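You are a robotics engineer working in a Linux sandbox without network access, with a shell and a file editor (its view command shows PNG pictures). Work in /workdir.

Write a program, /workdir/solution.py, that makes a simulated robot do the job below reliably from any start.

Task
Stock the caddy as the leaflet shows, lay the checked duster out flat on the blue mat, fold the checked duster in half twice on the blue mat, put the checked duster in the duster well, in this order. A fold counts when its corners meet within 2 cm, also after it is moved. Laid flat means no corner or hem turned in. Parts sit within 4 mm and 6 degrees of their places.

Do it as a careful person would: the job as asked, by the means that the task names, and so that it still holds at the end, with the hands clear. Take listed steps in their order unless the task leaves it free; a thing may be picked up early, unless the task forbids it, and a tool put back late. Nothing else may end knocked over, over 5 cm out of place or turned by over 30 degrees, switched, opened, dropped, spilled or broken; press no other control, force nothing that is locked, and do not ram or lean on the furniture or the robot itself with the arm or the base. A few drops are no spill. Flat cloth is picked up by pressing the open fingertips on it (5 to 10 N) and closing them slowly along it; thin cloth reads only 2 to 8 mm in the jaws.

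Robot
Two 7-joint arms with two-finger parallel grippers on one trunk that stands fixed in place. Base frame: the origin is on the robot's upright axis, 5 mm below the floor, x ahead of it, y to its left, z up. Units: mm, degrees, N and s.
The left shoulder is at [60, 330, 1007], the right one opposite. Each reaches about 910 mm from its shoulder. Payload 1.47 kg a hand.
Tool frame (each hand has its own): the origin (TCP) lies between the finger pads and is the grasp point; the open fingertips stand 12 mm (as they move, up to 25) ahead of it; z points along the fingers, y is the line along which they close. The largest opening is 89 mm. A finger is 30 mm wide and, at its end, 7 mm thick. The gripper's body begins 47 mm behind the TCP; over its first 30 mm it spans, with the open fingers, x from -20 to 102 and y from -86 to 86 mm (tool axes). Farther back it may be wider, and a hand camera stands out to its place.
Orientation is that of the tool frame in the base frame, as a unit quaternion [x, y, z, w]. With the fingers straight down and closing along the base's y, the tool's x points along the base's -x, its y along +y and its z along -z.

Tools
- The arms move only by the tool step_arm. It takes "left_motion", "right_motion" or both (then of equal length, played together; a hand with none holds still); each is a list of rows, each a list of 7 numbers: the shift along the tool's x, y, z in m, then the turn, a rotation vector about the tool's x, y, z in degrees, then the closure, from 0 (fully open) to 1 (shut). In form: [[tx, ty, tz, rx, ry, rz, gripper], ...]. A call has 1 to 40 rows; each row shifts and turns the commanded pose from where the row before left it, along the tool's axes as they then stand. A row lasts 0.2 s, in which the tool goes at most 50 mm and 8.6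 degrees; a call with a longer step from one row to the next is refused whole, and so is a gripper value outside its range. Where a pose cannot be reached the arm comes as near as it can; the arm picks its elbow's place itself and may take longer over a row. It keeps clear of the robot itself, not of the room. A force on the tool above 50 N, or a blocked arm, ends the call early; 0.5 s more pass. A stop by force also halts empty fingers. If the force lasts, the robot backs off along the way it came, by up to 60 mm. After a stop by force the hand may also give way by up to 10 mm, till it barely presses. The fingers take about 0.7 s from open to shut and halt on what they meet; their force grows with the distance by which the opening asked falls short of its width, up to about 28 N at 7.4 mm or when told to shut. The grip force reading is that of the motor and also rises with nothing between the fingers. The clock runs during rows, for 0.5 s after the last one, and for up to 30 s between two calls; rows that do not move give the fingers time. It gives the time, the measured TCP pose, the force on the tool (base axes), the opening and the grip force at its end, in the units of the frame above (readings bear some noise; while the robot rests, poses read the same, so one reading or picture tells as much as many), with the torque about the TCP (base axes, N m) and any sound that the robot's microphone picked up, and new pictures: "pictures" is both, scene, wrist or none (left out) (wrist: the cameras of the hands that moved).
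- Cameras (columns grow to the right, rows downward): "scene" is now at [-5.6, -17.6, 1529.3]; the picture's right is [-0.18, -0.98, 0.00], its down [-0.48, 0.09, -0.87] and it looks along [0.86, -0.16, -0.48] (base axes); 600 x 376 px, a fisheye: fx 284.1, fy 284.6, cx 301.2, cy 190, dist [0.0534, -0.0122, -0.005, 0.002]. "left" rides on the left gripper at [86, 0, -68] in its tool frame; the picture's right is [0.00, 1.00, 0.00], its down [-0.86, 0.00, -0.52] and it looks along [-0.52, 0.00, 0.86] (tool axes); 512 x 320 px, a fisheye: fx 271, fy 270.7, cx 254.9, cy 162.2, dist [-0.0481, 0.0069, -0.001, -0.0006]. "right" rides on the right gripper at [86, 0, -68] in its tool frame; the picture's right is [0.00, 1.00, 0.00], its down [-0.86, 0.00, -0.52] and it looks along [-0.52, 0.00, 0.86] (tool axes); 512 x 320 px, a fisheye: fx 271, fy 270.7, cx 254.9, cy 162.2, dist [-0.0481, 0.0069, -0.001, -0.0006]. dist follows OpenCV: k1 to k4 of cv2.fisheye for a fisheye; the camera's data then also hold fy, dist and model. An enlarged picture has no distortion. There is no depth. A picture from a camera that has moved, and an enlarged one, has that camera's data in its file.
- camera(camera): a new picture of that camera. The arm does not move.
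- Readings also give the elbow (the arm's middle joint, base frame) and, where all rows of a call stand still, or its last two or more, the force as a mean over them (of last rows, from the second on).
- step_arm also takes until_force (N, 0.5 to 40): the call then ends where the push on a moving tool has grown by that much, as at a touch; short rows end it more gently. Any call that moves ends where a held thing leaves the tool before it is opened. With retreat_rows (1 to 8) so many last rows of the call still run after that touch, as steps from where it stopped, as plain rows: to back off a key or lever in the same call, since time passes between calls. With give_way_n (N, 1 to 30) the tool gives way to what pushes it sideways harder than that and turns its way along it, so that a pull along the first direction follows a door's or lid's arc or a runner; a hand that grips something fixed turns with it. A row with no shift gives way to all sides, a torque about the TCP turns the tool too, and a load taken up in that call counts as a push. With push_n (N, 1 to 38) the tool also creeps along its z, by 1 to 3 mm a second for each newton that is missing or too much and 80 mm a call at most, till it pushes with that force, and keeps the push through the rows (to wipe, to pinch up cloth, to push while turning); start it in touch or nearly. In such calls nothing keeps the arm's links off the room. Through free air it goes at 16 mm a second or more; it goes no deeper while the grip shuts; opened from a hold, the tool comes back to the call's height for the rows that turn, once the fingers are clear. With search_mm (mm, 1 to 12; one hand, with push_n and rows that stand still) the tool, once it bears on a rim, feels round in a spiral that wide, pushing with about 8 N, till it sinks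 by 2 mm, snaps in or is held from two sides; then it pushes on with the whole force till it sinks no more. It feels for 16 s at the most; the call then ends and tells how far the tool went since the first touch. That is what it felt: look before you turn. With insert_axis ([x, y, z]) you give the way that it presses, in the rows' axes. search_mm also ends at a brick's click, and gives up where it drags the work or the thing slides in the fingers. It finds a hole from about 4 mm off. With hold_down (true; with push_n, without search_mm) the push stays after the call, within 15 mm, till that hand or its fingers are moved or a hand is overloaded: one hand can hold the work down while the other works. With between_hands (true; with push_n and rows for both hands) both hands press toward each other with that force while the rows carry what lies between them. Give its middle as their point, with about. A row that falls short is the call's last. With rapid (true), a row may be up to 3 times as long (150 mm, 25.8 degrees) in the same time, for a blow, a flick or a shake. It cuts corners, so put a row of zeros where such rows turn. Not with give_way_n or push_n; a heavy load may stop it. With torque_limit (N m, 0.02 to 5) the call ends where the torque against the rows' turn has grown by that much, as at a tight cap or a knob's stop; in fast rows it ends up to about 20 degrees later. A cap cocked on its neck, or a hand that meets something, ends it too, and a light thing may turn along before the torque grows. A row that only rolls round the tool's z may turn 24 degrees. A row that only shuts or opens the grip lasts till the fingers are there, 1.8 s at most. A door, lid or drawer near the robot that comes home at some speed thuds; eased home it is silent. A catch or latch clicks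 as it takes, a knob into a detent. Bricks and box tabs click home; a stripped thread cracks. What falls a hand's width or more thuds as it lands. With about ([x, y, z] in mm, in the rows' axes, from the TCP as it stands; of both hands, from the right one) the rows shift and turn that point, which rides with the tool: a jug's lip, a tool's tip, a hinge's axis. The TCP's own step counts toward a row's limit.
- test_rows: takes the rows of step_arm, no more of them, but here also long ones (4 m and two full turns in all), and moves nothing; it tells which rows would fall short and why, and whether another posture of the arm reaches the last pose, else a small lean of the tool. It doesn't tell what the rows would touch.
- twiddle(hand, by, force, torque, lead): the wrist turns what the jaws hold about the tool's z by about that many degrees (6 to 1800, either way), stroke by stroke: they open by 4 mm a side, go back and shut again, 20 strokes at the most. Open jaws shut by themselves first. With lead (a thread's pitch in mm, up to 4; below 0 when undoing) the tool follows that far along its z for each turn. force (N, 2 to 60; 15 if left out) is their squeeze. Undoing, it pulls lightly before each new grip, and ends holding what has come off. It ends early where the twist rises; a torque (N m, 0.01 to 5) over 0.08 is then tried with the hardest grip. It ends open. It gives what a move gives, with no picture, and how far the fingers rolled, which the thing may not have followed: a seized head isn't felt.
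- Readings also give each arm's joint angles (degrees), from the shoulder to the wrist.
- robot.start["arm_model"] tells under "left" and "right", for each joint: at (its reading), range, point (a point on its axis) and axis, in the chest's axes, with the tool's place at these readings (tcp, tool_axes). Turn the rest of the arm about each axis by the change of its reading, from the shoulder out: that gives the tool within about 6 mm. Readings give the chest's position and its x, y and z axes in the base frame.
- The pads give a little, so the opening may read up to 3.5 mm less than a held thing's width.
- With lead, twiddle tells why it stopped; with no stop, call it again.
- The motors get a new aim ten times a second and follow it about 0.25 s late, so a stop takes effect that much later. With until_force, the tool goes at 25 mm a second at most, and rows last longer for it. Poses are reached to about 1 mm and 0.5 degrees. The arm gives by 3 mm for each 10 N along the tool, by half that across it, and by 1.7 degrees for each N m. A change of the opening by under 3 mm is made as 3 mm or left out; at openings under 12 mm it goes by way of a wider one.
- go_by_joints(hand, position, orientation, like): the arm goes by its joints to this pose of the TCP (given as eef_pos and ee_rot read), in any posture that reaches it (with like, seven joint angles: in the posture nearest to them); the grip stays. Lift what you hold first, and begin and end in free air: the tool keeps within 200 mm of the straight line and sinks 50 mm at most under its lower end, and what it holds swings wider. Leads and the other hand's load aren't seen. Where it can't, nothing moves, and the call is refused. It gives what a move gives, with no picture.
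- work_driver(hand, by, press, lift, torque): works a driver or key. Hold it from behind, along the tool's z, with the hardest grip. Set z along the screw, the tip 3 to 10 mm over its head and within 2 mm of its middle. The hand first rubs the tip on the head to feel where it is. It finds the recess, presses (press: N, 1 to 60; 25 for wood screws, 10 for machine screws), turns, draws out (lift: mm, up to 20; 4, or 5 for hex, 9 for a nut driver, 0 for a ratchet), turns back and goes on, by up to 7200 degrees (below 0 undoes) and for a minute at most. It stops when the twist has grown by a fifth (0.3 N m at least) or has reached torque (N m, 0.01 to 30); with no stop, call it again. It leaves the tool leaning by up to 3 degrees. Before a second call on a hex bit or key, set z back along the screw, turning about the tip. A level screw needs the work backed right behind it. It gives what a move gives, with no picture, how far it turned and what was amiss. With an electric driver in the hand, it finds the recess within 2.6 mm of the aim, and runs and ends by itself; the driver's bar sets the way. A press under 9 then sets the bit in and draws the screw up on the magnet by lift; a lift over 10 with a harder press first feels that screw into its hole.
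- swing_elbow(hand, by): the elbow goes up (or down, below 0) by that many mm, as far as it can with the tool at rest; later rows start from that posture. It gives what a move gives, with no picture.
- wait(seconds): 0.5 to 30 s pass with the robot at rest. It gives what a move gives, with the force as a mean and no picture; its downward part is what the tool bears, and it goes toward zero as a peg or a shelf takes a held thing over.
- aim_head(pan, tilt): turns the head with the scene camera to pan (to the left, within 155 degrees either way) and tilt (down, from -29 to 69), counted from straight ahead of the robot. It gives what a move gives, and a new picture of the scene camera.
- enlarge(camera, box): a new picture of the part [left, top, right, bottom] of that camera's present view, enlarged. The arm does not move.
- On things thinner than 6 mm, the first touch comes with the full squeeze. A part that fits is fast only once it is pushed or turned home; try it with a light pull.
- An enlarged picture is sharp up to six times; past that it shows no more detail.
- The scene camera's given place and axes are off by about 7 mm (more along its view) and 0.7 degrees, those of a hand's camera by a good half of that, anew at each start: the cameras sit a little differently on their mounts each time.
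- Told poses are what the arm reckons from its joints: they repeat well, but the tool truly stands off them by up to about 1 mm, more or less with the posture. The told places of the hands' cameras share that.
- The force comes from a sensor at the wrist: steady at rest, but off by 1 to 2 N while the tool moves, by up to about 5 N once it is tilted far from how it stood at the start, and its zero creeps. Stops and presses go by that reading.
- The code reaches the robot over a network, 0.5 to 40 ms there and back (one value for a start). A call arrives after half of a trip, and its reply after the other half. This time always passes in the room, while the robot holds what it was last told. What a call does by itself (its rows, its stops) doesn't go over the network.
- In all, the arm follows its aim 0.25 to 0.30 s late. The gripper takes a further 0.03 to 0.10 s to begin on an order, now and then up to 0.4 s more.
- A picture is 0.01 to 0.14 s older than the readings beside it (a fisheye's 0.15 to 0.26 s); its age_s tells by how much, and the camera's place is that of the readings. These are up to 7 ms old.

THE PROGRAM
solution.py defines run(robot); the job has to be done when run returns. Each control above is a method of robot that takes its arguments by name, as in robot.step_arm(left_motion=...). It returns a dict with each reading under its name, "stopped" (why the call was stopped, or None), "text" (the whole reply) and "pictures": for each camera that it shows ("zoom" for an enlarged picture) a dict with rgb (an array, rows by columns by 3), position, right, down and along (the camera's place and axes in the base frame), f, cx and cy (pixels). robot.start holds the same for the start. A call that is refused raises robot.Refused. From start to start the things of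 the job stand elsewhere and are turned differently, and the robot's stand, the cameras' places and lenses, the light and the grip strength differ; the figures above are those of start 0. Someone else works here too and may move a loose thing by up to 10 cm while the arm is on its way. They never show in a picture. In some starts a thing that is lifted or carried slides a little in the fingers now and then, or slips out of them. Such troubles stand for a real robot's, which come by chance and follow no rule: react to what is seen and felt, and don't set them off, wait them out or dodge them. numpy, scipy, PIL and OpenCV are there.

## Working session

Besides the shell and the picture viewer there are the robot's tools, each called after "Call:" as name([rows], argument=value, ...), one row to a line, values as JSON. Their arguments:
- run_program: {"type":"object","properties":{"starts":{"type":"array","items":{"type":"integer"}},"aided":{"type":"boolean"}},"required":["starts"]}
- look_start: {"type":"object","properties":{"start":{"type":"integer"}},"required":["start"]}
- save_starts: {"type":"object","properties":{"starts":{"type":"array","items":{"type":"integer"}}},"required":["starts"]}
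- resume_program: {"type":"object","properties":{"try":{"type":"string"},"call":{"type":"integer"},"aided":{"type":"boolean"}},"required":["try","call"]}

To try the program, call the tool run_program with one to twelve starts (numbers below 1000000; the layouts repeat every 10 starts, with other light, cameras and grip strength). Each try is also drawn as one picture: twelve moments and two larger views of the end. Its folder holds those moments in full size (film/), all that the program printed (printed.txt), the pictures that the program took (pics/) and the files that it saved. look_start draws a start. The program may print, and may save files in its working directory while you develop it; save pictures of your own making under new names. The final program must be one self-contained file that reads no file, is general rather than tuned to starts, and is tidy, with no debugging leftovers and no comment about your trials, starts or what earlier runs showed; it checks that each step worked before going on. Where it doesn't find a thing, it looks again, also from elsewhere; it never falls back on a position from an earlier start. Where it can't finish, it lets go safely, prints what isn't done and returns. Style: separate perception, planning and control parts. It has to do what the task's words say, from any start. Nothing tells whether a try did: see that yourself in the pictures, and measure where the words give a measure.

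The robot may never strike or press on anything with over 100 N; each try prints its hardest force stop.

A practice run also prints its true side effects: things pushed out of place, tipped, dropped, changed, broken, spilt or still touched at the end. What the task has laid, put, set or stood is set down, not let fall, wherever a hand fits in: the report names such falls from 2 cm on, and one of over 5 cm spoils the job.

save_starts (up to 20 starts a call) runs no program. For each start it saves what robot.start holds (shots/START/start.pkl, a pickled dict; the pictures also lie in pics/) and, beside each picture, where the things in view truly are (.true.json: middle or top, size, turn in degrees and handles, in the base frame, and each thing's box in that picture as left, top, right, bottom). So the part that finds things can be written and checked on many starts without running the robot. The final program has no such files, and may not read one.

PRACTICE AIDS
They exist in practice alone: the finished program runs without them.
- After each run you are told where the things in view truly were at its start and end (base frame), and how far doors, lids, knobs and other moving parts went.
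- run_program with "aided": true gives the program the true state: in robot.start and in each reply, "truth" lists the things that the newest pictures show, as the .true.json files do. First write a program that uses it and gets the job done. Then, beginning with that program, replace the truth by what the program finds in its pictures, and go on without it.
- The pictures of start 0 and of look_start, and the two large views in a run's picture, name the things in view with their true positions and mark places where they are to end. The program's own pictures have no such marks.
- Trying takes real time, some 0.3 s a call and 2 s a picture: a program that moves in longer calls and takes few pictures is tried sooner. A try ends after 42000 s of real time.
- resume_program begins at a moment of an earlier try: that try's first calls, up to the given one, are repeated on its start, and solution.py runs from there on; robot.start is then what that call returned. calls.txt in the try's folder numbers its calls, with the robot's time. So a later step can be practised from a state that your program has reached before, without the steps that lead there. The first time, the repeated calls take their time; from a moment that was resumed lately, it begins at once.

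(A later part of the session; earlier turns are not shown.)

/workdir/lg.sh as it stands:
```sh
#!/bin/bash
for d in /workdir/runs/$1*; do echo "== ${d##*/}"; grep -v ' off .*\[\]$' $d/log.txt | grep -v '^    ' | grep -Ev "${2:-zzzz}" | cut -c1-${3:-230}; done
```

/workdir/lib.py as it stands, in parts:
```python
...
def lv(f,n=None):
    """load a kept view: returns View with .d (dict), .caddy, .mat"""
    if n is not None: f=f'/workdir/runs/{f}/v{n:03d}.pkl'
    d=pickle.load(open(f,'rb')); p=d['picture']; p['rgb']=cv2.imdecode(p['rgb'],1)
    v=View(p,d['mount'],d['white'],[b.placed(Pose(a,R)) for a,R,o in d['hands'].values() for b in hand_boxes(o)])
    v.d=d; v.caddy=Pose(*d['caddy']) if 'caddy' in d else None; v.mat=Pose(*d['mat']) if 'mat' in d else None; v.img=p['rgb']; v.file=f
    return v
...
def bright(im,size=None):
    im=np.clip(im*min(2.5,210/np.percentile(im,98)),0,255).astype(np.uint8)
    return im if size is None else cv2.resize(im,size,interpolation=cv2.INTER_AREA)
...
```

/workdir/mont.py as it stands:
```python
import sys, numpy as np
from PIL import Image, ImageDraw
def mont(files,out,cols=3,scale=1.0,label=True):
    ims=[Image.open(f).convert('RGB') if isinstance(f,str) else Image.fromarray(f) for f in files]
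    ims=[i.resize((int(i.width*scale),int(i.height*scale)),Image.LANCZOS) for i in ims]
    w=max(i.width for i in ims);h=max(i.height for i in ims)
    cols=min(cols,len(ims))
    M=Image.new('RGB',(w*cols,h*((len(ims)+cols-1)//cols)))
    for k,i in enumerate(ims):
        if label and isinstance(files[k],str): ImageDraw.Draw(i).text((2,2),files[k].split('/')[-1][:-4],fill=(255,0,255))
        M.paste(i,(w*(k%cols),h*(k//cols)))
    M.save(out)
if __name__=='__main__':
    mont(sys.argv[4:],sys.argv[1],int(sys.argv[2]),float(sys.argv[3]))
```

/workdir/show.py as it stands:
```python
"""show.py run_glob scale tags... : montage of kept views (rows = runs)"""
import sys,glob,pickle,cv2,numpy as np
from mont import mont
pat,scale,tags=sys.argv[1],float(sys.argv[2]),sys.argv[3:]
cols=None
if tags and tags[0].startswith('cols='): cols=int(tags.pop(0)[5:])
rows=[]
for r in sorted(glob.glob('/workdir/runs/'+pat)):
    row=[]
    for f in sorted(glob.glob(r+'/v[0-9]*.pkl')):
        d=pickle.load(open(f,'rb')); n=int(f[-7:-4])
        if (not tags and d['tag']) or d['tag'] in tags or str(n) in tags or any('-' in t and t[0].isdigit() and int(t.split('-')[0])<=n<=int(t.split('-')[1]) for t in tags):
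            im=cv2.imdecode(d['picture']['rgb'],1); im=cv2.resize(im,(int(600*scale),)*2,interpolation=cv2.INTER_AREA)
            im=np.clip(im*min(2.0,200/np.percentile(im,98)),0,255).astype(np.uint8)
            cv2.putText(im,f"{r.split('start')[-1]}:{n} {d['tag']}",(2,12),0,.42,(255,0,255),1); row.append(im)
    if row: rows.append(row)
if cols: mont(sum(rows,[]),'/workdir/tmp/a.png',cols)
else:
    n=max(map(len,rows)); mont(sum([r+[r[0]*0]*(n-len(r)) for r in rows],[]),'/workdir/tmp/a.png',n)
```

```bash
cd /workdir
for d in runs/038*; do echo == $d; cut -c1-190 $d/log.txt | grep -Ev " t[0-9]* +(caddy|at|held|restore|pick|hands|head|STOCK) " | grep -Ev "lowered \[[^]]* -?[0-2]\.[0-9 ]?\]|inspect [0-9]* [a-z ]* (0.[89]|1.0)|hold [0-9]* [01].[09].*\] [01]\.[0-9]* true"; grep STOCK $d/log.txt | tail -1; done
```

```text
== runs/038_start40
c84 t173    hold 31 0.85 [0. 0. 0.] 0.00 true [-0.5 -0.4 -1. ] yaw 0.5 tilt 0/0 seen 1.1
c101 t210    hold 36 0.87 [0. 0. 0.] 0.00 true [ 0.6 -0.7 -1.8] yaw 0.3 tilt 0/1 seen 2.0
c110 t235    off left [729.8  15.9 919.3 -28.7   9.1  -4.2] 3.52 0.50 1.89 [14.90 57.00 25.30 44.60 -22.30 72.00 3.70] []
c111 t235 inspect 39 chalk holder 0.75 [-0.7 -1.  -1.9] yaw 0.7 tilt 1/0
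c113 t243 inspect 40 chalk holder 0.77 [-0.  -1.4 -1.7] yaw 0.8 tilt 0/0
c119 t259    hold 41 0.75 [0. 0. 0.] 0.00 true [-0.3 -0.4 -1.2] yaw -29.8 tilt 0/0 seen 1.3
c126 t272 STOCK 42 [ 0.6 -1.3 -1.7  0.4] blue:0.89S/2.4 pink:0.90S/2.3 yellow:0.98S/2.5 white:0.97S/2.5 wood:0.83S/2.3 red:0.90S/2.0
== runs/038_start43
c18 t32    off left [ 540.  600. 1100.    0.    0.    0.] 132.25 10.83 56.08 [141.50 -56.50 -102.80 43.00 120.60 -95.40 -174.20] [left hand out of reach, approached as far as the arm can: ro
c55 t108    lowered [-0.   0.1 20.6] [-0.1 -0.3 -0.5] True
c56 t112    lowered [-0.  -0.6  3.5] [-1.8 -1.   5.6] False
c101 t205    STOPPED: stopped in row 14 (left hand): the held thing left the tool; the commanded pose is now the measured one [[ 0.2 -0.5  0.1]]
c101 t205 TROUBLE <run_path>.Trouble: a move was stopped in row 14 (left hand): the held thing left the tool; the commanded pose is now the measured one
c125 t258 inspect 41 chalk holder 0.75 [-0.   0.  -1.9] yaw -0.9 tilt 0/0
c127 t268 inspect 42 chalk holder 0.75 [-0.   0.  -1.9] yaw -0.9 tilt 0/0
c133 t290    hold 43 0.76 [-0.  -0.  -0.8] 0.14 true [ 0.2  0.5 -1.8] yaw -30.5 tilt 0/1 seen 1.1
c141 t304 STOCK 44 [-0.5 -0.7 -1.4 -0.2] blue:0.91S/1.3 pink:0.84S/1.4 yellow:0.95S/1.1 white:0.94S/0.9 wood:0.91S/1.5 red:0.85S/1.4
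== runs/038_start44
c28 t59 inspect 16 blue carton 0.67 [ 0.4 -0.  -0.6] yaw 0.7 tilt 1/0
c121 t254    hold 43 0.62 [ 0.  -0.1 -6.7] 0.01 true [ 2.  -0.1 -1.2] yaw -16.2 tilt 0/2 seen 5.7
c123 t260    lowered [0.6 0.7 5.8] [-0.7  0.1  0.5] True
c124 t262    lowered [1.1 0.6 5.8] [-1.1  0.2  0.6] True
c129 t269 STOCK 44 [ 1.4  0.1 -0.4  0.6] blue:0.81S/1.5 pink:0.72S/1.2 yellow:0.97S/0.9 white:0.96S/1.2 wood:0.88S/0.5 red:0.89S/1.1
== runs/038_start45
c18 t32    off left [ 540.  600. 1100.    0.    0.    0.] 119.72 12.45 56.08 [141.10 -58.30 -102.30 39.80 118.00 -94.70 -175.60] [left hand out of reach, approached as far as the arm can: ro
c81 t168    hold 27 0.87 [ 0.6  0.4 -0.4] 0.80 true [-0.7  0.1 -2. ] yaw 1.0 tilt 0/0 seen 1.7
c97 t203    hold 31 0.94 [-1.9  0.5 -0.5] 3.04 true [ 1.9  0.3 -2.3] yaw 0.4 tilt 0/3 seen 2.1
c107 t220 inspect 34 chalk holder 0.79 [-0.1  0.2 -1.9] yaw -11.9 tilt 0/0
c113 t237    hold 35 0.65 [ 0.   0.7 -0.3] 0.08 true [ 0.6 -0.1 -2.2] yaw -26.4 tilt 0/1 seen 2.2
c120 t249 STOCK 36 [-0.3 -1.  -1.6 -0.2] blue:0.84S/2.2 pink:0.79S/2.2 yellow:0.96S/2.1 white:0.95S/2.3 wood:0.86S/1.5 red:0.86S/2.6
== runs/038_start46
c27 t52 inspect 14 blue carton 0.79 [ 1.  -0.6  0.8] yaw -0.2 tilt 0/0
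c35 t73    lowered [-1.5 -0.1 22.4] [-1.3  0.3 -0.5] True
c36 t74    lowered [-0.7 -0.4 21.6] [ 0.1  0.1 -0.6] True
c40 t81    lowered [-0.7 -0.3  6.7] [-0.7  0.5 -0.9] True
c49 t96 inspect 19 pink carton 0.79 [ 2.1 -0.7  1.2] yaw -0.1 tilt 1/0
c57 t119    lowered [ 0.3 -0.3 23.8] [0.1 0.3 0.4] True
c58 t121    lowered [ 0.2 -0.7 23.6] [0.3 0.3 0.3] True
c60 t123    hold 21 0.87 [ 0.8  0.1 -0.2] 0.67 true [ 0.3  0.2 -0.1] yaw -0.3 tilt 0/1 seen 0.6
c62 t126    lowered [ 0.5  0.4 23.8] [0.4 0.2 0.3] True
c63 t128    lowered [ 0.9  0.1 23.6] [ 0.3 -0.1  0.3] True
c64 t134    STOPPED: stopped in row 8 (left hand): it sank and bears again, or is held from two sides; the commanded pose is now the measured one [[0.5 0.5 0.4]]
c64 t134    felt [-2.8 -1.7  0.6] [0.5 0.5 0.4] stopped in row 8 (left hand): it sank and bears again, or is held from two sides; the commanded pose is now the measured one
c80 t168    lowered [ 0.5 -0.1 24.8] [0.3 0.4 0.2] True
c81 t170    lowered [ 0.6 -0.1 24.8] [0.  0.4 0.8] True
c83 t171    hold 26 0.87 [-1.6 -0.4  1. ] 0.33 true [ 0.5 -0.5  0.5] yaw -0.4 tilt 0/0 seen 1.0
c85 t174    lowered [ 0.2  0.  24.6] [0.4 0.2 0. ] True
c86 t176    lowered [ 0.7 -0.1 24.5] [0.  0.4 0.5] True
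c87 t183    STOPPED: stopped in row 8 (left hand): it sank and bears again, or is held from two sides; the commanded pose is now the measured one [[0.4 0.7 0.1]]
c87 t183    felt [-2.4 -2.1  1.4] [0.4 0.7 0.1] stopped in row 8 (left hand): it sank and bears again, or is held from two sides; the commanded pose is now the measured one
c95 t195 inspect 29 white carton 0.77 [ 1.7 -0.7  0.7] yaw 0.1 tilt 0/0
c101 t210    hold 30 0.89 [-1.9 -0.4  1.2] 0.19 true [ 1.5 -0.6  0.7] yaw -0.3 tilt 0/1 seen 0.6
c103 t213    lowered [ 1.2  0.2 24.9] [0.2 0.  0.3] True
c104 t215    lowered [-0.5 -0.3 22.9] [ 0.  -0.1 -0.5] True
c106 t217    hold 31 0.75 [-2.2 -0.2  0.8] 0.14 true [ 1.7 -1.   0.5] yaw -0.1 tilt 0/1 seen 1.0
c108 t227    lowered [-0.5 -0.2 22.8] [-0.3 -0.3 -0.5] True
c109 t229    lowered [-0.4 -0.6 22.5] [-0.1 -0.2 -0.3] True
c110 t232    STOPPED: stopped in row 8 (left hand): it sank and bears again, or is held from two sides; the commanded pose is now the measured one [[0.1 0.4 0.4]]
c110 t232    felt [-1.3 -1.   1.6] [0.1 0.4 0.4] stopped in row 8 (left hand): it sank and bears again, or is held from two sides; the commanded pose is now the measured one
c124 t268    hold 35 0.80 [0. 0. 0.] 0.00 true [ 1.2 -0.7  2.4] yaw 0.1 tilt 0/1 seen 2.8
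c126 t278    lowered [-0.4  0.1  4.3] [-0.8  0.3 -0.2] True
c127 t280    lowered [-0.4 -0.   4.2] [-0.6  0.3 -0.2] True
c135 t298    off left [715.8 -27.8 908.6 -28.3  10.5  -5.7] 3.24 0.49 5.71 [21.80 55.30 15.50 47.70 -14.20 65.90 5.30] []
c136 t298 inspect 38 chalk holder 0.76 [ 0.1  0.1 -0.1] yaw -1.2 tilt 0/0
c138 t305 inspect 39 chalk holder 0.78 [ 0.7 -0.3 -1.1] yaw -1.6 tilt 1/0
c144 t321    hold 40 0.64 [ 0.  -0.4 -0.6] 0.11 true [ 0.5 -1.  -1.6] yaw -31.3 tilt 0/1 seen 1.2
c146 t325    lowered [-0.1 -0.4 24.6] [-1.2 -1.1  0.8] True
c152 t339 STOCK 41 [ 2.3 -0.3 -0.4 -0.3] blue:0.90S/4.3 pink:0.91S/4.6 yellow:0.97S/3.7 white:0.65S/3.3 wood:0.87S/3.6 red:0.87S/2.9
== runs/038_start49
c52 t117    hold 23 0.89 [3.6 0.6 4.8] 0.14 true [-0.6  1.   7.5] yaw -0.0 tilt 0/1 seen 1.7
c88 t190    lowered [ 0.4  0.2 21. ] [-0.6  0.  -0.4] True
c117 t247 TROUBLE <run_path>.Trouble: something is in the fingers' way
c148 t329    hold 51 0.73 [-0.   0.3 -1.6] 0.22 true [-0.4  0.1 -0.7] yaw -15.3 tilt 0/1 seen 1.1
c155 t341 STOCK 52 [-0.9  0.2  0.9  0.1] blue:0.91S/0.4 pink:0.96S/1.0 yellow:0.92S/0.6 white:0.97S/0.8 wood:0.84S/0.9 red:0.92S/1.2
```

```bash
cd /workdir && cat src/p5_cloth.py src/p75_clothplan.py
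```

```text
# ======================================================================================
# Perception: the duster
# ======================================================================================

@dataclass
class Tip:
    """A pointed place of the duster's outline, the direction into the cloth, and how much of the point is missing."""
    p: np.ndarray
    inward: np.ndarray
    bluntness: float = 0.0


class Silhouette:
    """The duster as a view shows it on a level plane, drawn with one pixel per mm.

    It is looked for within half (x, y) of the frame's origin, where the ground is blue, green or grey.
    """

    def __init__(self, view, frame, half):
        self.view, self.frame, self.half = view, frame, np.asarray(half, float)
        self.rgb = view.plan(view.rgb, frame.shifted(2 * UP), self.half, 1.0)
        red, green, blue = cv2.split(cv2.GaussianBlur(self.rgb, (0, 0), 0.9))
        warm = (red - blue > 0.25 * (red + blue) + 3) & (red > 0.8 * green)
        warm = cv2.morphologyEx(warm.astype(np.uint8), cv2.MORPH_OPEN, np.ones((3, 3), np.uint8))
        warm = cv2.morphologyEx(warm, cv2.MORPH_CLOSE, cv2.getStructuringElement(cv2.MORPH_ELLIPSE, (9, 9)))
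        contours = cv2.findContours(warm, cv2.RETR_EXTERNAL, cv2.CHAIN_APPROX_NONE)[0]
        contour = max(contours, key=cv2.contourArea, default=np.zeros((1, 1, 2), np.int32))
        self.share = cv2.contourArea(contour) / DUSTER_SIZE ** 2
        self.mask = cv2.drawContours(np.zeros_like(warm), [contour], -1, 1, -1)
        self.outline = self.points_at(even_loop(contour[:, 0].astype(float)))
        self.middle = self.outline.mean(0)
        self.weave = weave_directions(green / (red + 1), self.mask)

    def points_at(self, pixels):
        return self.frame(np.insert(pixels[..., ::-1] - self.half, 2, 0, axis=-1))

    def pixels_at(self, points):
        return (self.frame.local(points)[..., :2] + self.half)[..., ::-1]

    def tip_at(self, index):
        ahead, behind = (self.outline[(index + s * np.arange(20, 45)) % len(self.outline)].mean(0) for s in (1, -1))
        point = self.outline[index]
        return Tip(point, unit(np.cross(UP, unit(ahead - point) - unit(behind - point))))

    def tips(self, arm=22):
        """The places where the outline turns outward by more than 30 degrees."""
        ahead, behind = (unit(np.roll(self.outline, -k, 0) - self.outline) for k in (arm, -arm))
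        bend = np.degrees(np.arctan2(np.cross(-behind, ahead)[:, 2], np.sum(-behind * ahead, -1)))
        peaks = np.flatnonzero((bend > 30) & (bend == ndimage.maximum_filter1d(bend, 2 * arm, mode="wrap")))
        return [self.tip_at(index) for index in peaks]

    def extreme(self, way):
        return self.tip_at((self.outline @ way).argmax())

    def refind(self, tip, reach):
        """The tip as this view shows it: the outline's outermost point near there, or None."""
        offset = self.outline - tip.p
        outward = -offset @ tip.inward - 0.3 * np.abs(offset @ np.cross(UP, tip.inward))
        best = np.where(norm(offset) < reach + 5, outward, -np.inf).argmax()
        if norm(offset[best]) >= reach:
            return None
        depths = np.arange(25, 50, 2.0)
        across = self.outline[best] + depths[:, None, None] * tip.inward + np.outer(range(-90, 91), np.cross(UP, tip.inward))
        widths = sample(self.mask.astype(np.float32), self.pixels_at(across)).sum(1)
        return Tip(self.outline[best], tip.inward, float(np.median(widths / 2 - depths)))

    def corners(self):
        """The corners of the four-sided figure that fits the outline: near right, far right, far left, near left."""
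        points = self.frame.local(self.outline)[:, :2].astype(np.float32)
        quad = cv2.boxPoints(cv2.minAreaRect(points))
        quad = quad[::-1] if cv2.contourArea(quad, oriented=True) < 0 else quad
        for _ in range(3):
            lines = [fit_side(points, a, b) for a, b in zip(quad, np.roll(quad, -1, 0))]
            crossings = np.cross(np.roll(lines, 1, 0), lines)
            if np.abs(crossings[:, 2]).min() > 0.5:
                quad = crossings[:, :2] / crossings[:, 2:]
        quad = self.frame(np.insert(np.roll(quad, -quad.sum(1).argmin(), 0), 2, 0, axis=1))
        return [Tip(q, unit(unit(a - q) + unit(b - q))) for q, a, b in zip(quad, np.roll(quad, 1, 0), np.roll(quad, -1, 0))]

    def sides(self):
        """The lengths of the right, far, left and near side."""
        quad = np.array([corner.p for corner in self.corners])
        return norm(np.roll(quad, -1, 0) - quad)

    def gaps(self, points):
        """How far points lie from the outline."""
        return norm(np.asarray(points)[:, None] - self.outline[::2]).min(1)

    def raggedness(self):
        """The greatest distance from the sides of the four-sided figure to the outline."""
        quad = np.array([corner.p for corner in self.corners])
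        return float(self.gaps(np.linspace(quad, np.roll(quad, -1, 0), 30)[3:-3].reshape(-1, 3)).max())

    def lies_open(self):
        """A hem that is turned in shortens two sides, or leaves a bay in the outline."""
        return self.share > 0.95 and self.sides().min() > DUSTER_SIZE - 12 and self.raggedness() < 12

    def hem_likeness(self, a, b):
        """How well the stretch between two tips passes for a whole hem: that long, straight and along the checks."""
        length, line = norm(b.p - a.p), np.linspace(a.p, b.p, 60)
        inward = unit(np.cross(UP, b.p - a.p))
        inward *= np.sign(inward @ (self.middle - a.p))
        weave = sample(self.weave, self.pixels_at(line[:, None] + np.arange(8, 50, 2)[:, None] * inward)).reshape(-1, 2)
        aligned = weave.sum(0) @ toward(4 * (heading(b.p - a.p) - self.frame.yaw))[:2] / (norm(weave).sum() + 1e-9)
        beyond = np.ptp(self.outline[(self.outline - a.p) @ inward < 60] @ unit(b.p - a.p)) - length
        return (min(length, DUSTER_SIZE) / 100 - max(length - DUSTER_SIZE - 25, 0) / 30 - beyond / 100
                + 0.5 * aligned + 0.5 * np.mean(self.gaps(line) < 12))


def even_loop(pixels):
    """A closed contour, smoothed and spaced by one pixel; it runs anticlockwise as seen from above."""
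    smooth = ndimage.gaussian_filter1d(pixels, 1.5, axis=0, mode="wrap")
    if cv2.contourArea(smooth.astype(np.float32), oriented=True) > 0:
        smooth = smooth[::-1]
    closed = np.vstack([smooth, smooth[:1]])
    along = np.r_[0, np.cumsum(norm(np.diff(closed, axis=0)))]
    return np.stack([np.interp(np.arange(max(along[-1], 1)), along, values) for values in closed.T], -1)


def fit_side(points, a, b):
    """The line (in homogeneous form) through the points along the middle of the stretch from a to b."""
    way = unit(b - a)
    along, across = (points - a) @ way / max(norm(b - a), 1), (points - a) @ [-way[1], way[0]]
    near = points[(np.abs(along - 0.5) < 0.36) & (np.abs(across) < 45)]
    dx, dy, x, y = cv2.fitLine(near, cv2.DIST_HUBER, 0, 0.01, 0.01).ravel() if len(near) > 10 else (*way, *a)
    return vec(-dy, dx, x * dy - y * dx)


def weave_directions(greenness, mask):
    """For each pixel a vector at four times the heading of the red lines there, as long as they are strong."""
    slope = ndimage.gaussian_filter(greenness, 1.5, order=(1, 0)) + 1j * ndimage.gaussian_filter(greenness, 1.5, order=(0, 1))
    fourfold = slope ** 4 / (np.abs(slope) ** 2 + 1e-12) * cv2.erode(mask, np.ones((11, 11), np.uint8))
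    return np.dstack([fourfold.real, fourfold.imag]).astype(np.float32)


def leaflet_foot(view, mat):
    """How far back (x in its frame) the mat is free of the leaflet."""
    white = view.plan(view.likeness("white"), mat, MAT_SIZE / 2 - [0, 6], 1.0) > 0.5
    covered = ndimage.binary_opening(white, np.ones((5, 15))).any(1)
    return min([x for x in np.flatnonzero(covered) - MAT_SIZE[0] / 2 if x > 120], default=MAT_SIZE[0] / 2)


# ======================================================================================
# Planning: holding the duster
# ======================================================================================

PINCH_HOVER, PINCH_OVERHANG, RELEASE_OPENING = 70, 9, 16
DOUBLED_CLOTH = 1.25


@dataclass
class Pinch(Option):
    """A way to pinch the cloth: the fingers close along way and meet at point, while the hand moves by shift."""
    point: np.ndarray
    way: np.ndarray
    opening: float
    shift: np.ndarray
    tip: Tip = None

    @property
    def yaw(self):
        return tool_coordinates(self.hand, self.pose)[3]

    def yaw_for(self, way, point):
        """The yaw that turns the pinch this way at point, as far as the wrist rolls with ease."""
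        ahead = azimuth(self.hand, point)
        return ahead + np.clip(wrap(self.yaw + heading(way) - heading(self.way) - ahead), -120, 120)

    def aimed_at(self, tip, deeper):
        """The same pinch for a tip that lies a little elsewhere, gathering so much more."""
        move = tip.p - self.tip.p + deeper * self.way
        return Pinch(self.hand, self.pose.shifted(move), self.cost, self.point + move, self.way, self.opening + deeper,
                     self.shift + deeper / 2 * self.way, tip)

    def strain(self, way, point):
        """How hard it is on the wrist to turn the pinch this way at point."""
        roll = abs(wrap(self.yaw + heading(way) - heading(self.way) - azimuth(self.hand, point)))
        return 0.1 * roll + 0.6 * max(roll - 120, 0)


def pinch_options(hand, point, way, opening, relief, shift=np.zeros(3)):
    """The poses in which both fingertips stand on the mat for this pinch."""
    options = []
    for yaw, tilt in itertools.product(heading(way) + vec(-90, 90), range(-16, 53, 4)):
        R = tool_pose(point, yaw, tilt * toward(yaw)).R
        pose = Pose(point - R @ [-13 * np.clip(R[2, 0] / 0.17, -1, 1), 0, fingertip_lead(0)], R)
        opened = pose.shifted(-shift + (fingertip_lead(opening) - fingertip_lead(0)) * -R[:, 2])
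        if reachable(hand, pose) and reachable(hand, opened) and relief.under_hand(opened, opening) > -4:
            options.append(Pinch(hand, pose, abs(tilt) + 0.1 * abs(wrist_roll(hand, pose)), point, way, opening, shift))
    return options


def tip_options(hand, tip, depth, relief, goal=None):
    """The ways to gather so much cloth at a tip against the inner finger. goal tells where the tip will go."""
    options, opening = [], depth + PINCH_OVERHANG
    for skew in range(-45, 46, 15):
        way = turn_z(skew) @ tip.inward
        for pinch in pinch_options(hand, tip.p + 7 * tip.inward + (depth - 7) * way, way, opening, relief, opening / 2 * way):
            pinch.tip = tip
            pinch.cost += skew ** 2 / 40 + (pinch.strain(goal.inward, goal.p) if goal else 0)
            options.append(pinch)
    return options


def holding_options(pinch, point, yaw, relief, before):
    """The tool poses that hold the pinched cloth at point, with no part of the fingertips below it."""
    held, options = pinch.pose.local(pinch.point), []
    fingers = np.vstack([box.corners() for box in hand_boxes(RELEASE_OPENING)[:2]])
    leans = [np.zeros(2), *(size * toward(way)[:2] for size in range(6, 67, 6) for way in range(0, 360, 20))]
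    for lean in leans:
        R = tool_pose(point, yaw, lean).R
        pose = Pose(at_height(point - R @ held, point[2] - (fingers @ R[2]).min()), R)
        if reachable(pinch.hand, pose) and relief.under_hand(pose, RELEASE_OPENING) > 0:
            options.append(Option(pinch.hand, pose, norm(lean) ** 2 + 0.5 * norm(lean - before) ** 2))
    return options


def plan_route(pinches, stations, relief):
    """Tool paths that take the pinched cloth through stations: for each hand a list of (point, yaw)."""
    paths = {hand: [pinch.pose] for hand, pinch in pinches.items()}
    for step in zip(*(stations[hand] for hand in pinches)):
        chosen = choose([holding_options(pinch, *station, relief, tool_coordinates(hand, paths[hand][-1])[4:])
                         for (hand, pinch), station in zip(pinches.items(), step)])
        for hand, option in chosen.items():
            paths[hand].append(option.pose)
    return {hand: path[1:] for hand, path in paths.items()}


def peek_pose(hand, point):
    """A tool pose that puts the hand's camera straight above point."""
    yaw = azimuth(hand, point)
    for tilt in range(20, 60, 4):
        R = tool_pose(point, yaw, tilt * toward(yaw)).R
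        pose = Pose(point + 210 * UP - R @ CAMERA_PLACE, R)
        if spare_reach(hand, pose) >= 0:
            break
    return pose


def fold_misfit(corners):
    """How far apart corners that lie like this would end up after a perfect first fold."""
    line = unit(corners[2] + corners[3] - corners[0] - corners[1])
    return max(abs((corners[1] - corners[0]) @ line), abs((corners[2] - corners[3]) @ line))
```

```bash
cd /workdir && cat src/p94_duster.py exp/s2.py mksite.py
```

```text
# ======================================================================================
# The job: the duster
# ======================================================================================

TIP_DEPTH, DEEP_DEPTH = 18, 32


class ClothHandler:
    """Looks at the duster, pinches it and lets it go."""

    def __init__(self, site):
        self.site, self.arms, self.mat = site, site.arms, site.mat
        self.ahead, self.left = site.mat.R[:, 0], site.mat.R[:, 1]
        foot = leaflet_foot(self.look().view, self.mat)
        self.relief = site.relief([box.placed(self.mat) for box in leaflet_boxes(foot)])
        # Where its far left corner is to lie (in the mat's frame): as nearly between the arms as the mat allows.
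        self.far_hem = min(115, foot - 40)
        self.left_hem = float(np.clip(100 - self.mat.p[1], 100, 215))
        log("foot", foot, self.far_hem, self.left_hem)  # DEV

    def outline_in(self, view):
        return Silhouette(view, self.mat * Pose([-6, -4, 0]), MAT_SIZE / 2 + [7, 10])

    def look(self, hands=HANDS):
        """The duster on the mat, seen from the head with these hands out of the way."""
        self.arms.park({hand: CLEAR_OF_MAT[hand] for hand in hands})
        DEV["tag"] = "s"  # DEV
        sheet = self.outline_in(self.site.cameras.look("scene", self.mat.p, 300))
        log_cloth(self, sheet)  # DEV
        return sheet

    def refind(self, hand, tip, reach=35):
        found = self.outline_in(self.site.cameras.look(hand, tip.p, 65 + reach)).refind(tip, reach)
        if found is None:
            raise Trouble("the duster has been moved")
        return found

    def peek(self, tips):
        """Finds a tip with each hand's camera from straight above, where its height does not matter."""
        self.arms.closure.update({hand: 0.0 for hand in tips})
        self.arms.travel({hand: peek_pose(hand, tip.p) for hand, tip in tips.items()}, settle=3)
        DEV["tag"] = "peek"  # DEV
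        found = {hand: self.refind(hand, tip) for hand, tip in tips.items()}
        log("peek", DEV["n"], [(self.mat.local(t.p)[:2], t.bluntness) for t in found.values()])  # DEV
        return found

    def hover(self, pinches):
        for hand, pinch in pinches.items():
            self.arms.closure[hand] = closure_for(pinch.opening)
        self.arms.travel({hand: [pinch.pose.shifted(rise * UP) for rise in (160, PINCH_HOVER)]
                          for hand, pinch in pinches.items()}, settle=3)

    def gather(self, pinches):
        """Sets the open fingertips down and closes them along the cloth, all hands at once."""
        arms = self.arms
        for hand, pinch in pinches.items():
            arms.closure[hand] = closure_for(pinch.opening)
        arms.move({hand: [pinch.pose.shifted(rise * UP - pinch.shift) for rise in (35, 9)]
                   for hand, pinch in pinches.items()}, speed=90)
        for hand in pinches:
            arms.touch(hand, arms.pose(hand).shifted(-25 * UP), 3, speed=12)
        arms.press_and_shut({hand: pinch.shift for hand, pinch in pinches.items()}, 7)
        forces = [arms.force(hand) for hand in pinches]  # DEV
        arms.lift(pinches, 14, 60)
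        log("gather", DEV["n"], [(h, self.mat.local(p.point)[:2], tool_coordinates(h, p.pose)[3:].round(), p.opening, arms.opening(h)) for h, p in pinches.items()], forces)  # DEV

    def take(self, pinches, reach=35):
        """Pinches tips one after the other, each where the hand's camera finds it."""
        self.hover(pinches)
        for hand, pinch in pinches.items():
            for deeper in (0, 4, 9, 16):
                DEV["tag"] = "hover"  # DEV
                aimed = pinch.aimed_at(self.refind(hand, pinch.tip, reach), deeper)
                self.gather({hand: aimed})
                if self.arms.opening(hand) > DOUBLED_CLOTH:
                    break
                self.arms.move({hand: aimed.pose.shifted(6 * UP)}, speed=60)
                self.arms.grip({hand: aimed.opening})
                self.arms.move({hand: pinch.pose.shifted(PINCH_HOVER * UP)}, speed=120, settle=3)
            else:
                raise Trouble("the duster could not be pinched")

    def lay_down(self, paths, speed):
        """Follows the paths, lets go at their ends and rises."""
        self.arms.move(paths, speed=speed, loaded=True)
        log_truth(self, "down")  # DEV
        self.arms.grip({hand: RELEASE_OPENING for hand in paths})
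        self.arms.lift(paths, 30, 50)
        self.arms.lift(paths, 150, 200)

    def let_go(self):
        """Lowers whatever the hands still hold onto the mat, opens them and raises them."""
        arms, paths = self.arms, {}
        arms.aims.clear()
        for hand in HANDS:
            if arms.closure[hand] == 1 and arms.opening(hand) > 0.5:
                pose = arms.pose(hand)
                place = self.mat(np.clip(self.mat.local(pose.p), [-120, -200, 0], [self.far_hem, 200, 35]))
                paths[hand] = [within_reach(hand, Pose(p, pose.R)) for p in (at_height(place, pose.p[2]), place)]
        if paths:
            arms.play(arms.rows_along(paths, 80))
        arms.grip({hand: 30 for hand in HANDS})
        arms.lift([hand for hand in HANDS if arms.pose(hand).p[2] < self.mat.p[2] + 200], 170, 120)


class Spreader(ClothHandler):
    """Turns the heap into a flat square."""

    def spread(self):
        """Lays the duster out until it lies flat and true; gives its corners."""
        for attempt in range(16):
            sheet = self.look()
            try:
                corners = self.flat_corners(sheet)
                if corners and max(c.bluntness for c in corners) < 14 and self.suits_folding(corners, 7 + attempt / 2):
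                    return corners
                if sheet.share < 0.42:
                    pinches, yaws = self.draw_out(sheet.extreme(toward(180 + 60 * np.sin(2 * attempt))))
                else:
                    pinches, yaws = self.take_hem(sheet, corners)
                self.lay_out(pinches, yaws, self.stretch(pinches, yaws))
            except Trouble:
                log("TROUBLE", traceback.format_exc().splitlines()[-1])  # DEV
                self.let_go()
        raise Trouble("the duster does not lie flat")

    def flat_corners(self, sheet):
        """The closely measured corners, if the duster lies open with straight hems."""
        if not sheet.lies_open():
            return None
        far = self.peek({"right": sheet.corners[1], "left": sheet.corners[2]})
        near = self.peek({"right": sheet.corners[0], "left": sheet.corners[3]})
        return [near["right"], far["right"], far["left"], near["left"]]

    def suits_folding(self, corners, tolerance):
        places = self.mat.local([corner.p for corner in corners])
        log("misfit", fold_misfit(places))  # DEV
        return (np.all(np.abs(places[:, :2]) < MAT_SIZE / 2) and abs(heading(places[2] - places[3])) < 15
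                and fold_misfit(places) < tolerance)

    def draw_out(self, tip):
        """Lifts the heap by a tip and trails it across the mat; the left hand then takes the trailing end."""
        pinches = choose([tip_options("right", tip, DEEP_DEPTH, self.relief)])
        stations = [(pinches["right"].point + 180 * UP, pinches["right"].yaw),
                    *((self.mat([-60, y, z]), -30) for y, z in ((190, 390), (165, 340), (20, 150), (-60, 85)))]
        path = plan_route(pinches, {"right": stations}, self.relief)["right"]
        self.take(pinches, reach=60)
        self.arms.move({"right": path[:2]}, speed=180, settle=4)
        self.arms.move({"right": path[2:]}, speed=140)
        tail = self.look(["left"]).extreme(self.left)
        left = choose([tip_options("left", tail, DEEP_DEPTH, self.relief), [Option("right", path[-1], 0)]],
                      rises=(0, PINCH_HOVER, 160))["left"]
        self.take({"left": left}, reach=60)
        return {"left": left, **pinches}, {"left": -45, "right": 45}

    def take_hem(self, sheet, corners):
        """Pinches the two tips that most likely are the ends of a hem; gives the pinches and how each is to be turned.

        Once all corners show, the blunter ones are taken, since stretching draws them out.
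        """
        if corners:
            pairs = [((a.bluntness + b.bluntness) / 30, (a, b)) for a, b in zip(corners, corners[1:] + corners[:1])]
        else:
            pairs = [(sheet.hem_likeness(*pair), pair) for pair in itertools.combinations(sheet.tips(), 2)]
        plans, depth = [], TIP_DEPTH if sheet.share > 0.8 else DEEP_DEPTH
        for merit, pair in sorted(pairs, key=lambda scored: -scored[0])[:4]:
            for tips in (dict(zip(HANDS, pair)), dict(zip(HANDS, pair[::-1]))):
                line = unit(tips["left"].p - tips["right"].p)
                face = np.sign(np.cross(line, sheet.middle - tips["right"].p)[2])
                goals = {hand: Tip(self.mat([self.far_hem, y, 0]), face * unit(-self.ahead + side * self.left))
                         for hand, y, side in (("left", self.left_hem, -1), ("right", self.left_hem - DUSTER_SIZE, 1))}
                if line @ self.left > -0.3:
                    with contextlib.suppress(Trouble):
                        pinches = choose([tip_options(hand, tips[hand], depth, self.relief, goals[hand]) for hand in HANDS],
                                         rises=(0, -PINCH_HOVER))
                        cost = sum(pinch.cost for pinch in pinches.values()) / 500 - 0.1 * line @ self.left
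                        plans.append((merit - cost, pinches, goals))
                        log("   pair", [self.mat.local(t.p)[:2].round() for t in tips.values()], merit, cost)  # DEV
        if not plans:
            raise Trouble("no hem of the duster is within reach")
        _, pinches, goals = max(plans, key=lambda plan: plan[0])
        self.take(pinches, reach=50)
        return pinches, {hand: pinches[hand].yaw_for(goal.inward, goal.p) for hand, goal in goals.items()}

    def stretch(self, pinches, yaws):
        """Lifts the cloth and draws the hands apart until it is taut; gives the width between them."""
        held = {hand: self.arms.pose(hand)(pinch.pose.local(pinch.point)) for hand, pinch in pinches.items()}
        slack = np.clip(norm(held["left"] - held["right"]), 130, 215)
        stations = {}
        for hand, y in (("left", 185), ("right", 185 - slack)):
            low, high = at_height(held[hand], self.mat.p[2] + 110), self.mat([-80, y, 310])
            yaw = tool_coordinates(hand, self.arms.pose(hand))[3]
            stations[hand] = [(low + share * (high - low), yaw + share * (yaws[hand] - yaw)) for share in (0.1, 0.5, 1)]
        paths = plan_route(pinches, stations, self.relief)
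        self.arms.move(paths, speed=160, loaded=True)
        self.arms.touch("right", paths["right"][-1].shifted((slack - 420) * self.left), 2.5)
        width = norm(self.arms.pose("left")([0, 0, 25]) - self.arms.pose("right")([0, 0, 25]))
        log("width", width, self.arms.force("right"), [self.arms.opening(h) for h in HANDS])  # DEV
        if min(map(self.arms.opening, HANDS)) < 1:
            raise Trouble("the duster slipped out of the fingers")
        return width

    def lay_out(self, pinches, yaws, width):
        """Lets the cloth hang in front of the table and draws it over the edge onto the mat."""
        inset = norm(pinches["left"].point - pinches["left"].tip.p) / np.sqrt(2)
        end = self.far_hem - inset - np.interp(width, (290, 380), (0, 25))
        left = min(max(self.left_hem - inset, width - 205), 215)
        stations = {hand: [(self.mat([x, min(left, y) + offset, z]), yaws[hand]) for x, y, z in
                           ((-250, 180, 295), (-250, 180, 200), (-150, 190, 90), (end - 40, 215, 22), (end, 215, 4))]
                    for hand, offset in (("left", 0), ("right", 4 - width))}
        self.lay_down(plan_route(pinches, stations, self.relief), 140)


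class Duster(Spreader):
    """Folds the flat duster by lifting it along the line of each fold, and stows it."""

    def fold(self, pinches, ys, least_opening):
        """Pinches up a ridge, so that the halves hang side by side, and draws them over the table's edge."""
        stations = {}
        for (hand, pinch), y in zip(pinches.items(), ys):
            line = [self.mat([x, y, z]) for x, z in ((-245, 175), (-245, 80), (-170, 45), (-65, 22), (-25, 5))]
            stations[hand] = [(pinch.point + 175 * UP, pinch.yaw), *((p, pinch.yaw_for(self.ahead, line[0])) for p in line)]
        paths = plan_route(pinches, stations, self.relief)
        self.hover(pinches)
        self.gather(pinches)
        log_truth(self, "pinched")  # DEV
        if min(map(self.arms.opening, pinches)) < least_opening:
            raise Trouble("the duster could not be pinched")
        self.lay_down(paths, 100)

    def fold_once(self, corners):
        right, left = (corners[0].p + corners[1].p) / 2, (corners[2].p + corners[3].p) / 2
        line = unit(left - right)
        pinches = choose([pinch_options(hand, point, np.cross(line, UP), 30, self.relief)
                          for hand, point in (("left", left - 2 * line), ("right", right + 2 * line))])
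        self.fold(pinches, (self.left_hem - 20, self.left_hem - 16 - norm(left - right)), DOUBLED_CLOTH)

    def fold_again(self):
        sheet = self.look()
        if not 0.42 < sheet.share < 0.6:
            raise Trouble("the first fold went wrong")
        ends = self.peek({"right": sheet.corners[0], "left": sheet.corners[3]})
        way = unit(ends["left"].p - ends["right"].p)
        middle = (ends["left"].p + ends["right"].p) / 2 + 60 * np.cross(way, UP)
        options = [pinch for hand, side in itertools.product(HANDS, (1, -1))
                   for pinch in pinch_options(hand, middle, side * way, 36, self.relief)]
        for pinch in options:
            pinch.cost += pinch.strain(self.ahead, self.mat([-245, 140, 0]))
        pinches = choose([options])
        self.arms.park({hand: CLEAR_OF_MAT[hand] for hand in HANDS if hand not in pinches})
        self.fold(pinches, [140], 2.2)

    def stow(self):
        """The left hand takes the folded duster by its last fold and draws it over the well's near wall."""
        sheet, caddy = self.look(), self.site.caddy
        if not 0.2 < sheet.share < 0.32:
            raise Trouble("the second fold went wrong")
        self.arms.closure["left"] = 0; self.arms.travel({"left": peek_pose("left", sheet.middle - 20 * self.ahead)}, settle=3); DEV["tag"] = "top"; self.site.cameras.look("left", sheet.middle, 125)  # DEV
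        right, left = sheet.corners[1].p, sheet.corners[2].p
        way = unit(np.cross(UP, left - right))
        pinches = choose([pinch_options("left", (left + right) / 2 + 30 * way, way, 44, self.relief, 22 * way)])
        pinch, yaw = pinches["left"], pinches["left"].yaw_for(-caddy.R[:, 0], caddy.p)
        stations = [(pinch.point + 200 * UP, pinch.yaw),
                    *((caddy([x, 0, z]), yaw) for x, z in ((-135, 195), (-135, 135), (-70, 90), (30, 40), (68, 6)))]
        paths = plan_route(pinches, {"left": stations}, self.relief)
        self.hover(pinches)
        self.gather(pinches)
        log_truth(self, "pinched")  # DEV
        self.lay_down(paths, 100)
def main(robot):
    site = DEV["site"] = Site(robot); site.survey(); D = Duster(site)
    for cycle in range(2):
        try:
            c = D.spread(); log("FLAT", cloth_truth(D.mat)); D.fold_once(c); D.look(); spread_of("F1"); D.fold_again(); S = D.look(); spread_of("F2")
            D.arms.closure["left"] = 0; D.arms.travel({"left": peek_pose("left", S.middle - 20 * D.ahead)}, settle=3); DEV["tag"] = "top"; site.cameras.look("left", S.middle, 125)
        except Trouble as e: log("TROUBLE", e); D.let_go()
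    D.stow(); D.arms.park(PARKED); DEV["tag"] = "top"; site.cameras.look("scene", site.caddy.p, 150); spread_of("WELL")
run = guarded(main)
import sys,glob,pickle,numpy as np
m={};w={}
for f in sorted(glob.glob(f'/workdir/runs/{sys.argv[1]}/v*.pkl')):
    d=pickle.load(open(f,'rb')); m[d['name']]=np.array(d['mount']).tolist(); w[d['name']]=np.array(d['white']).tolist()
    if 'mounts' in d: m={k:np.array(v).tolist() for k,v in d['mounts'].items()}
open('/workdir/tmp/site.py','w').write(f'''def resume_site(robot):
    site = DEV["site"] = Site(robot); site.cameras.aim_head(8, 48)
    site.caddy, site.mat = Pose{tuple(a.tolist() for a in d['caddy'])}, Pose{tuple(a.tolist() for a in d['mat'])}
    site.cameras.mounts = {{k: np.array(v) for k, v in {m}.items()}}; site.cameras.whites = {{k: np.array(v) for k, v in {w}.items()}}
    return site
''')
```

```bash
cd /workdir && ls runs | grep -E "^03[45]" ; ./lg.sh 034 "pair" 200 | head -40; python3 show.py '034*' .5 cols=5
```

```text
034_start7
035_start20
035_start21
035_start23
035_start24
035_start25
035_start26
035_start27
035_start29
== 034_start7
c5 t208    restore left [-59.  28.  72.  80. -27.  90.  10.] [-11.  14.   4.  81.  -1.  85.  -7.] None
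c6 t210    restore right [ 19.  27. -67.  75.  25.  93. -44.] [-28.  15.  -0.  76.   0.  89. -29.] None
c7 t210 LOOK 1 share 1.03 [295 287 294 296] rag 19 | [[102,76,10],[119,-184,2],[-152,-196,2],[-147,84,2]] open 0.96 top 21
c7 t210 foot 181.00 112 93.26
c9 t211 LOOK 2 share 1.03 [296 287 293 296] rag 20 | [[102,76,10],[119,-184,2],[-152,-196,2],[-147,84,2]] open 0.96 top 21
c14 t229 gather left [690. -29. 756. -84.   0.  -4.] 2.40
c18 t239 gather right [ 716. -290.  756.  -84.    0.    0.] 1.90
c19 t239    pinched 3 [[92,76,9],[90,-187,2],[-136,-199,2],[-128,83,2]] open 0.85 top 19
c21 t242    up 4 [[-20,68,61],[-24,-188,58],[-28,-186,45],[-25,85,76]] open 0.1 top 190
c23 t249    down 5 [[-137,74,2],[-127,-186,9],[-140,-193,10],[-126,85,6]] open 0.49 top 19
c29 t259 LOOK 6 share 0.53 [145 301 162 280] rag 21 | [[-137,74,2],[-132,-182,9],[-147,-189,9],[-127,85,6]] open 0.5 top 15
c34 t278 gather right [ 639. -162.  756.    2.    0.    0.] 4.80
c35 t278    pinched 7 [[-133,64,2],[-136,-165,9],[-158,-157,6],[-123,74,6]] open 0.43 top 35
c37 t281    up 8 [[-130,-52,50],[-134,-66,51],[-160,-78,72],[-119,-45,47]] open 0.07 top 189
c39 t288    down 9 [[-140,10,8],[-153,-2,2],[-124,-16,5],[-146,16,13]] open 0.24 top 24
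c45 t296 LOOK 10 share 0.27 [153 147 149 146] rag 11 | [[-142,10,8],[-155,-3,2],[-125,-17,5],[-148,15,13]] open 0.25 top 21
```

View /workdir/tmp/a.png

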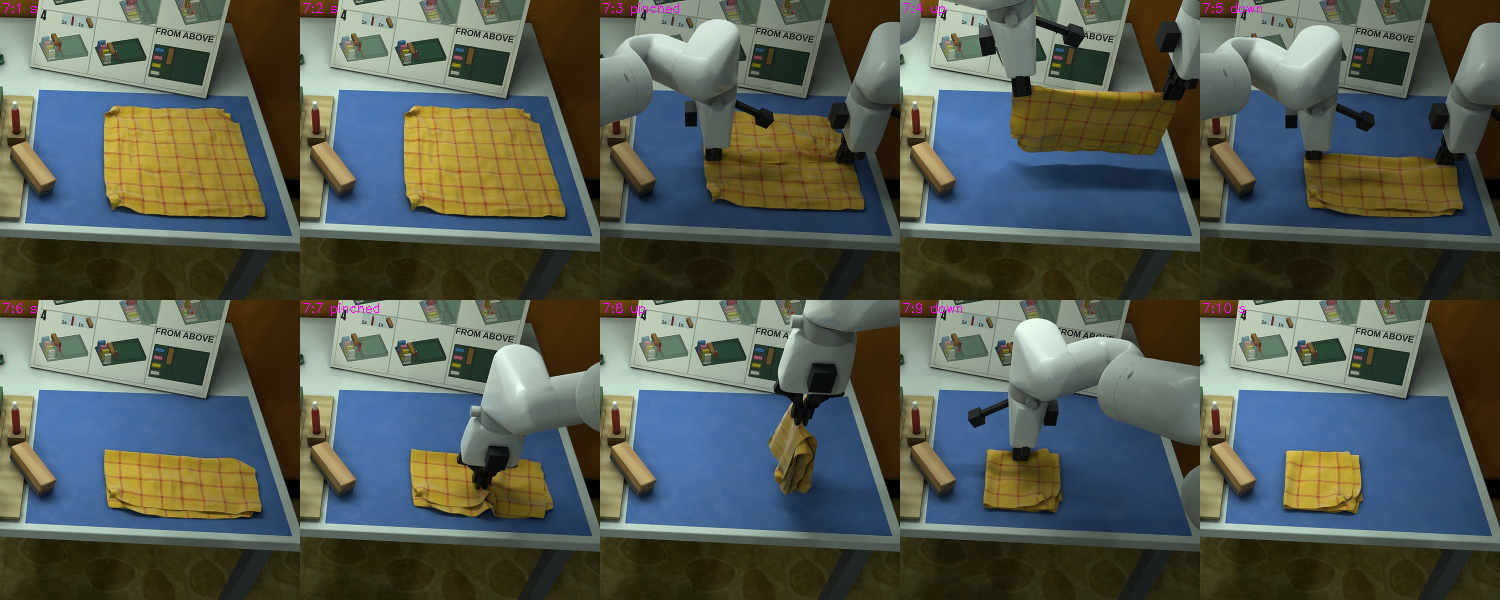

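```bash
cd /workdir && ./lg.sh 035_start25 "pair|restore" 170 | sed -n 3,46p; cat > tmp/q.py <<'E'
import sys; sys.path.insert(0,'/workdir')
from lib import *
ims=[]
for r in ('035_start25','035_start29'):
    k=0
    for f in sorted(glob.glob(f'runs/{r}/v*.pkl')):
        v=lv(f)
        if v.d['tag']=='peek' and k<12: ims.append(bright(v.img[60:-60,60:-60],(266,266))); k+=1
mont(ims,'tmp/a.png',6)
E
python3 tmp/q.py
```

```text
c21 t37 head 0.97 [-0.2  0.  -7.1 -0.4  0.4  0.4]
c23 t40 LOOK 12 share 0.30 [234 163 189  80] rag 14 | [[10,24,2],[-22,-48,17],[159,-59,2],[78,58,2]] open 0.29 top 48
c23 t40 foot 178.00 115 215.00
c25 t41 LOOK 13 share 0.30 [235 163 190  80] rag 15 | [[10,24,2],[-22,-48,17],[159,-59,2],[78,58,2]] open 0.29 top 48
c31 t54 gather 14 [[right [0.5 4.4] [77.  0.  0.] 41 4.30]] [[-1.7  0.5  7.1]]
c35 t65 LOOK 15 share 0.19 [153 220  59 128] rag 25 | [[-46,-69,59],[-90,-47,119],[-73,60,32],[3,14,8]] open 0.17 top 118
c41 t79 gather 16 [[left [-68.2  31.8] [-114.  -18.  -40.] 41 0.00]] [[-1.   0.3  7.3]]
c49 t92 gather 17 [[left [-54.9  20.2] [-114.  -18.  -40.] 45 1.90]] [[-2.6  1.5  6.5]]
c51 t101 width 208.86 [ 0.   1.4 -0.1] [1.90 4.30]
c53 t107    down 18 [[96,13,7],[58,-24,34],[119,178,2],[89,82,2]] open 0.26 top 44
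c58 t117 LOOK 19 share 0.33 [102 256 132 196] rag 23 | [[97,4,28],[59,-57,3],[128,169,2],[93,77,2]] open 0.29 top 47
c64 t130 gather 20 [[right [ 76.7 -28.5] [-34.  10.  -7.] 41 1.90]] [[-1.  -1.5  6.8]]
c68 t140 LOOK 21 share 0.35 [144 202 152 240] rag 22 | [[-68,-30,2],[-11,-72,3],[-89,153,11],[-35,161,6]] open 0.28 top 86
c74 t152 gather 22 [[left [-44.2 127.7] [-13.   0.   0.] 41 2.40]] [[0.3 1.5 7. ]]
c76 t159 width 244.81 [-0.1  1.6 -0.4] [2.40 2.40]
c78 t165    down 23 [[26,48,3],[19,-104,2],[-137,125,8],[90,193,15]] open 0.56 top 25
c83 t174 LOOK 24 share 0.58 [102 249 272 300] rag 13 | [[20,51,3],[22,-100,2],[-139,124,8],[90,207,16]] open 0.55 top 32
c89 t188 gather 25 [[left [-108.   125.2] [-93.   0.   0.] 41 1.90]] [[-1.8  0.7  7.4]]
c94 t197 gather 26 [[right [ 24.9 -69.3] [-5.  0.  0.] 41 2.40]] [[ 0.4 -1.7  6.6]]
c96 t204 width 251.81 [ 0.4  1.6 -0.4] [1.90 2.40]
c98 t210    down 27 [[-165,-53,2],[92,-58,8],[95,190,30],[-150,215,15]] open 0.9 top 29
c103 t218 LOOK 28 share 0.99 [292 291 278 282] rag 7 | [[-165,-53,2],[93,-58,13],[124,204,4],[-150,215,15]] open 0.93 top 14
c106 t222 peek 30 [[[ 99.  -64.5] 22.71] [[123.7 198.8] 7.30]]
c109 t224 peek 32 [[[-166.4  -52.6] 7.17] [[-145.9  208.9] 13.68]]
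c115 t236 gather 33 [[left [111.  189.3] [-44.  17. -17.] 27 1.60]] [[1.1 0.6 6.7]]
c120 t244 gather 34 [[right [ 86.8 -51.2] [45. 11. 11.] 27 1.90]] [[ 3.3 -2.1  6.7]]
c122 t250 width 247.82 [ 0.2  1.6 -0.5] [1.60 1.90]
c124 t256    down 35 [[-160,-70,2],[101,-38,14],[104,200,9],[-170,206,15]] open 0.91 top 21
c129 t264 LOOK 36 share 0.99 [295 284 277 288] rag 9 | [[-160,-70,2],[103,-42,11],[107,204,13],[-170,206,15]] open 0.92 top 16
c132 t267 peek 38 [[[104.4 -46.6] 24.44] [[ 97.9 207. ] 13.09]]
c135 t270 peek 40 [[[-161.7  -69.5] 6.96] [[-166.2  199.5] 13.61]]
c141 t282 gather 41 [[left [ 86.3 195.3] [-38.  13. -10.] 27 1.60]] [[1.7 2.3 6.6]]
c146 t290 gather 42 [[right [ 93.3 -36.1] [53. 12. 16.] 27 2.40]] [[ 1.8 -0.8  7. ]]
c148 t296 width 246.29 [ 0.2  2.1 -0.2] [1.60 2.40]
c150 t302    down 43 [[-158,-60,2],[105,-35,12],[108,193,18],[-165,217,15]] open 0.91 top 22
c155 t311 LOOK 44 share 0.99 [291 283 281 290] rag 9 | [[-158,-60,2],[103,-36,11],[116,207,13],[-165,216,15]] open 0.93 top 17
c158 t315 peek 46 [[[105. -42.] 24.59] [[105.5 209.8] 13.86]]
c161 t318 peek 48 [[[-159.5  -60.5] 7.04] [[-160.9  210.3] 13.33]]
c167 t329 gather 49 [[left [ 93.8 198.3] [-40.  12. -10.] 27 1.60]] [[-0.3  0.3  7.2]]
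c172 t337 gather 50 [[right [ 93.5 -31.8] [51. 13. 16.] 27 2.40]] [[ 1.1 -1.1  6.7]]
c174 t344 width 245.08 [-0.1  1.1 -0.1] [1.60 2.40]
c176 t350    down 51 [[-158,-61,2],[106,-36,10],[109,194,15],[-166,216,15]] open 0.91 top 21
c181 t357 LOOK 52 share 0.99 [292 283 280 290] rag 9 | [[-158,-61,2],[103,-35,10],[114,205,13],[-166,216,15]] open 0.92 top 18
c184 t361 peek 54 [[[105.7 -42.4] 23.80] [[102.9 208.8] 15.12]]
```

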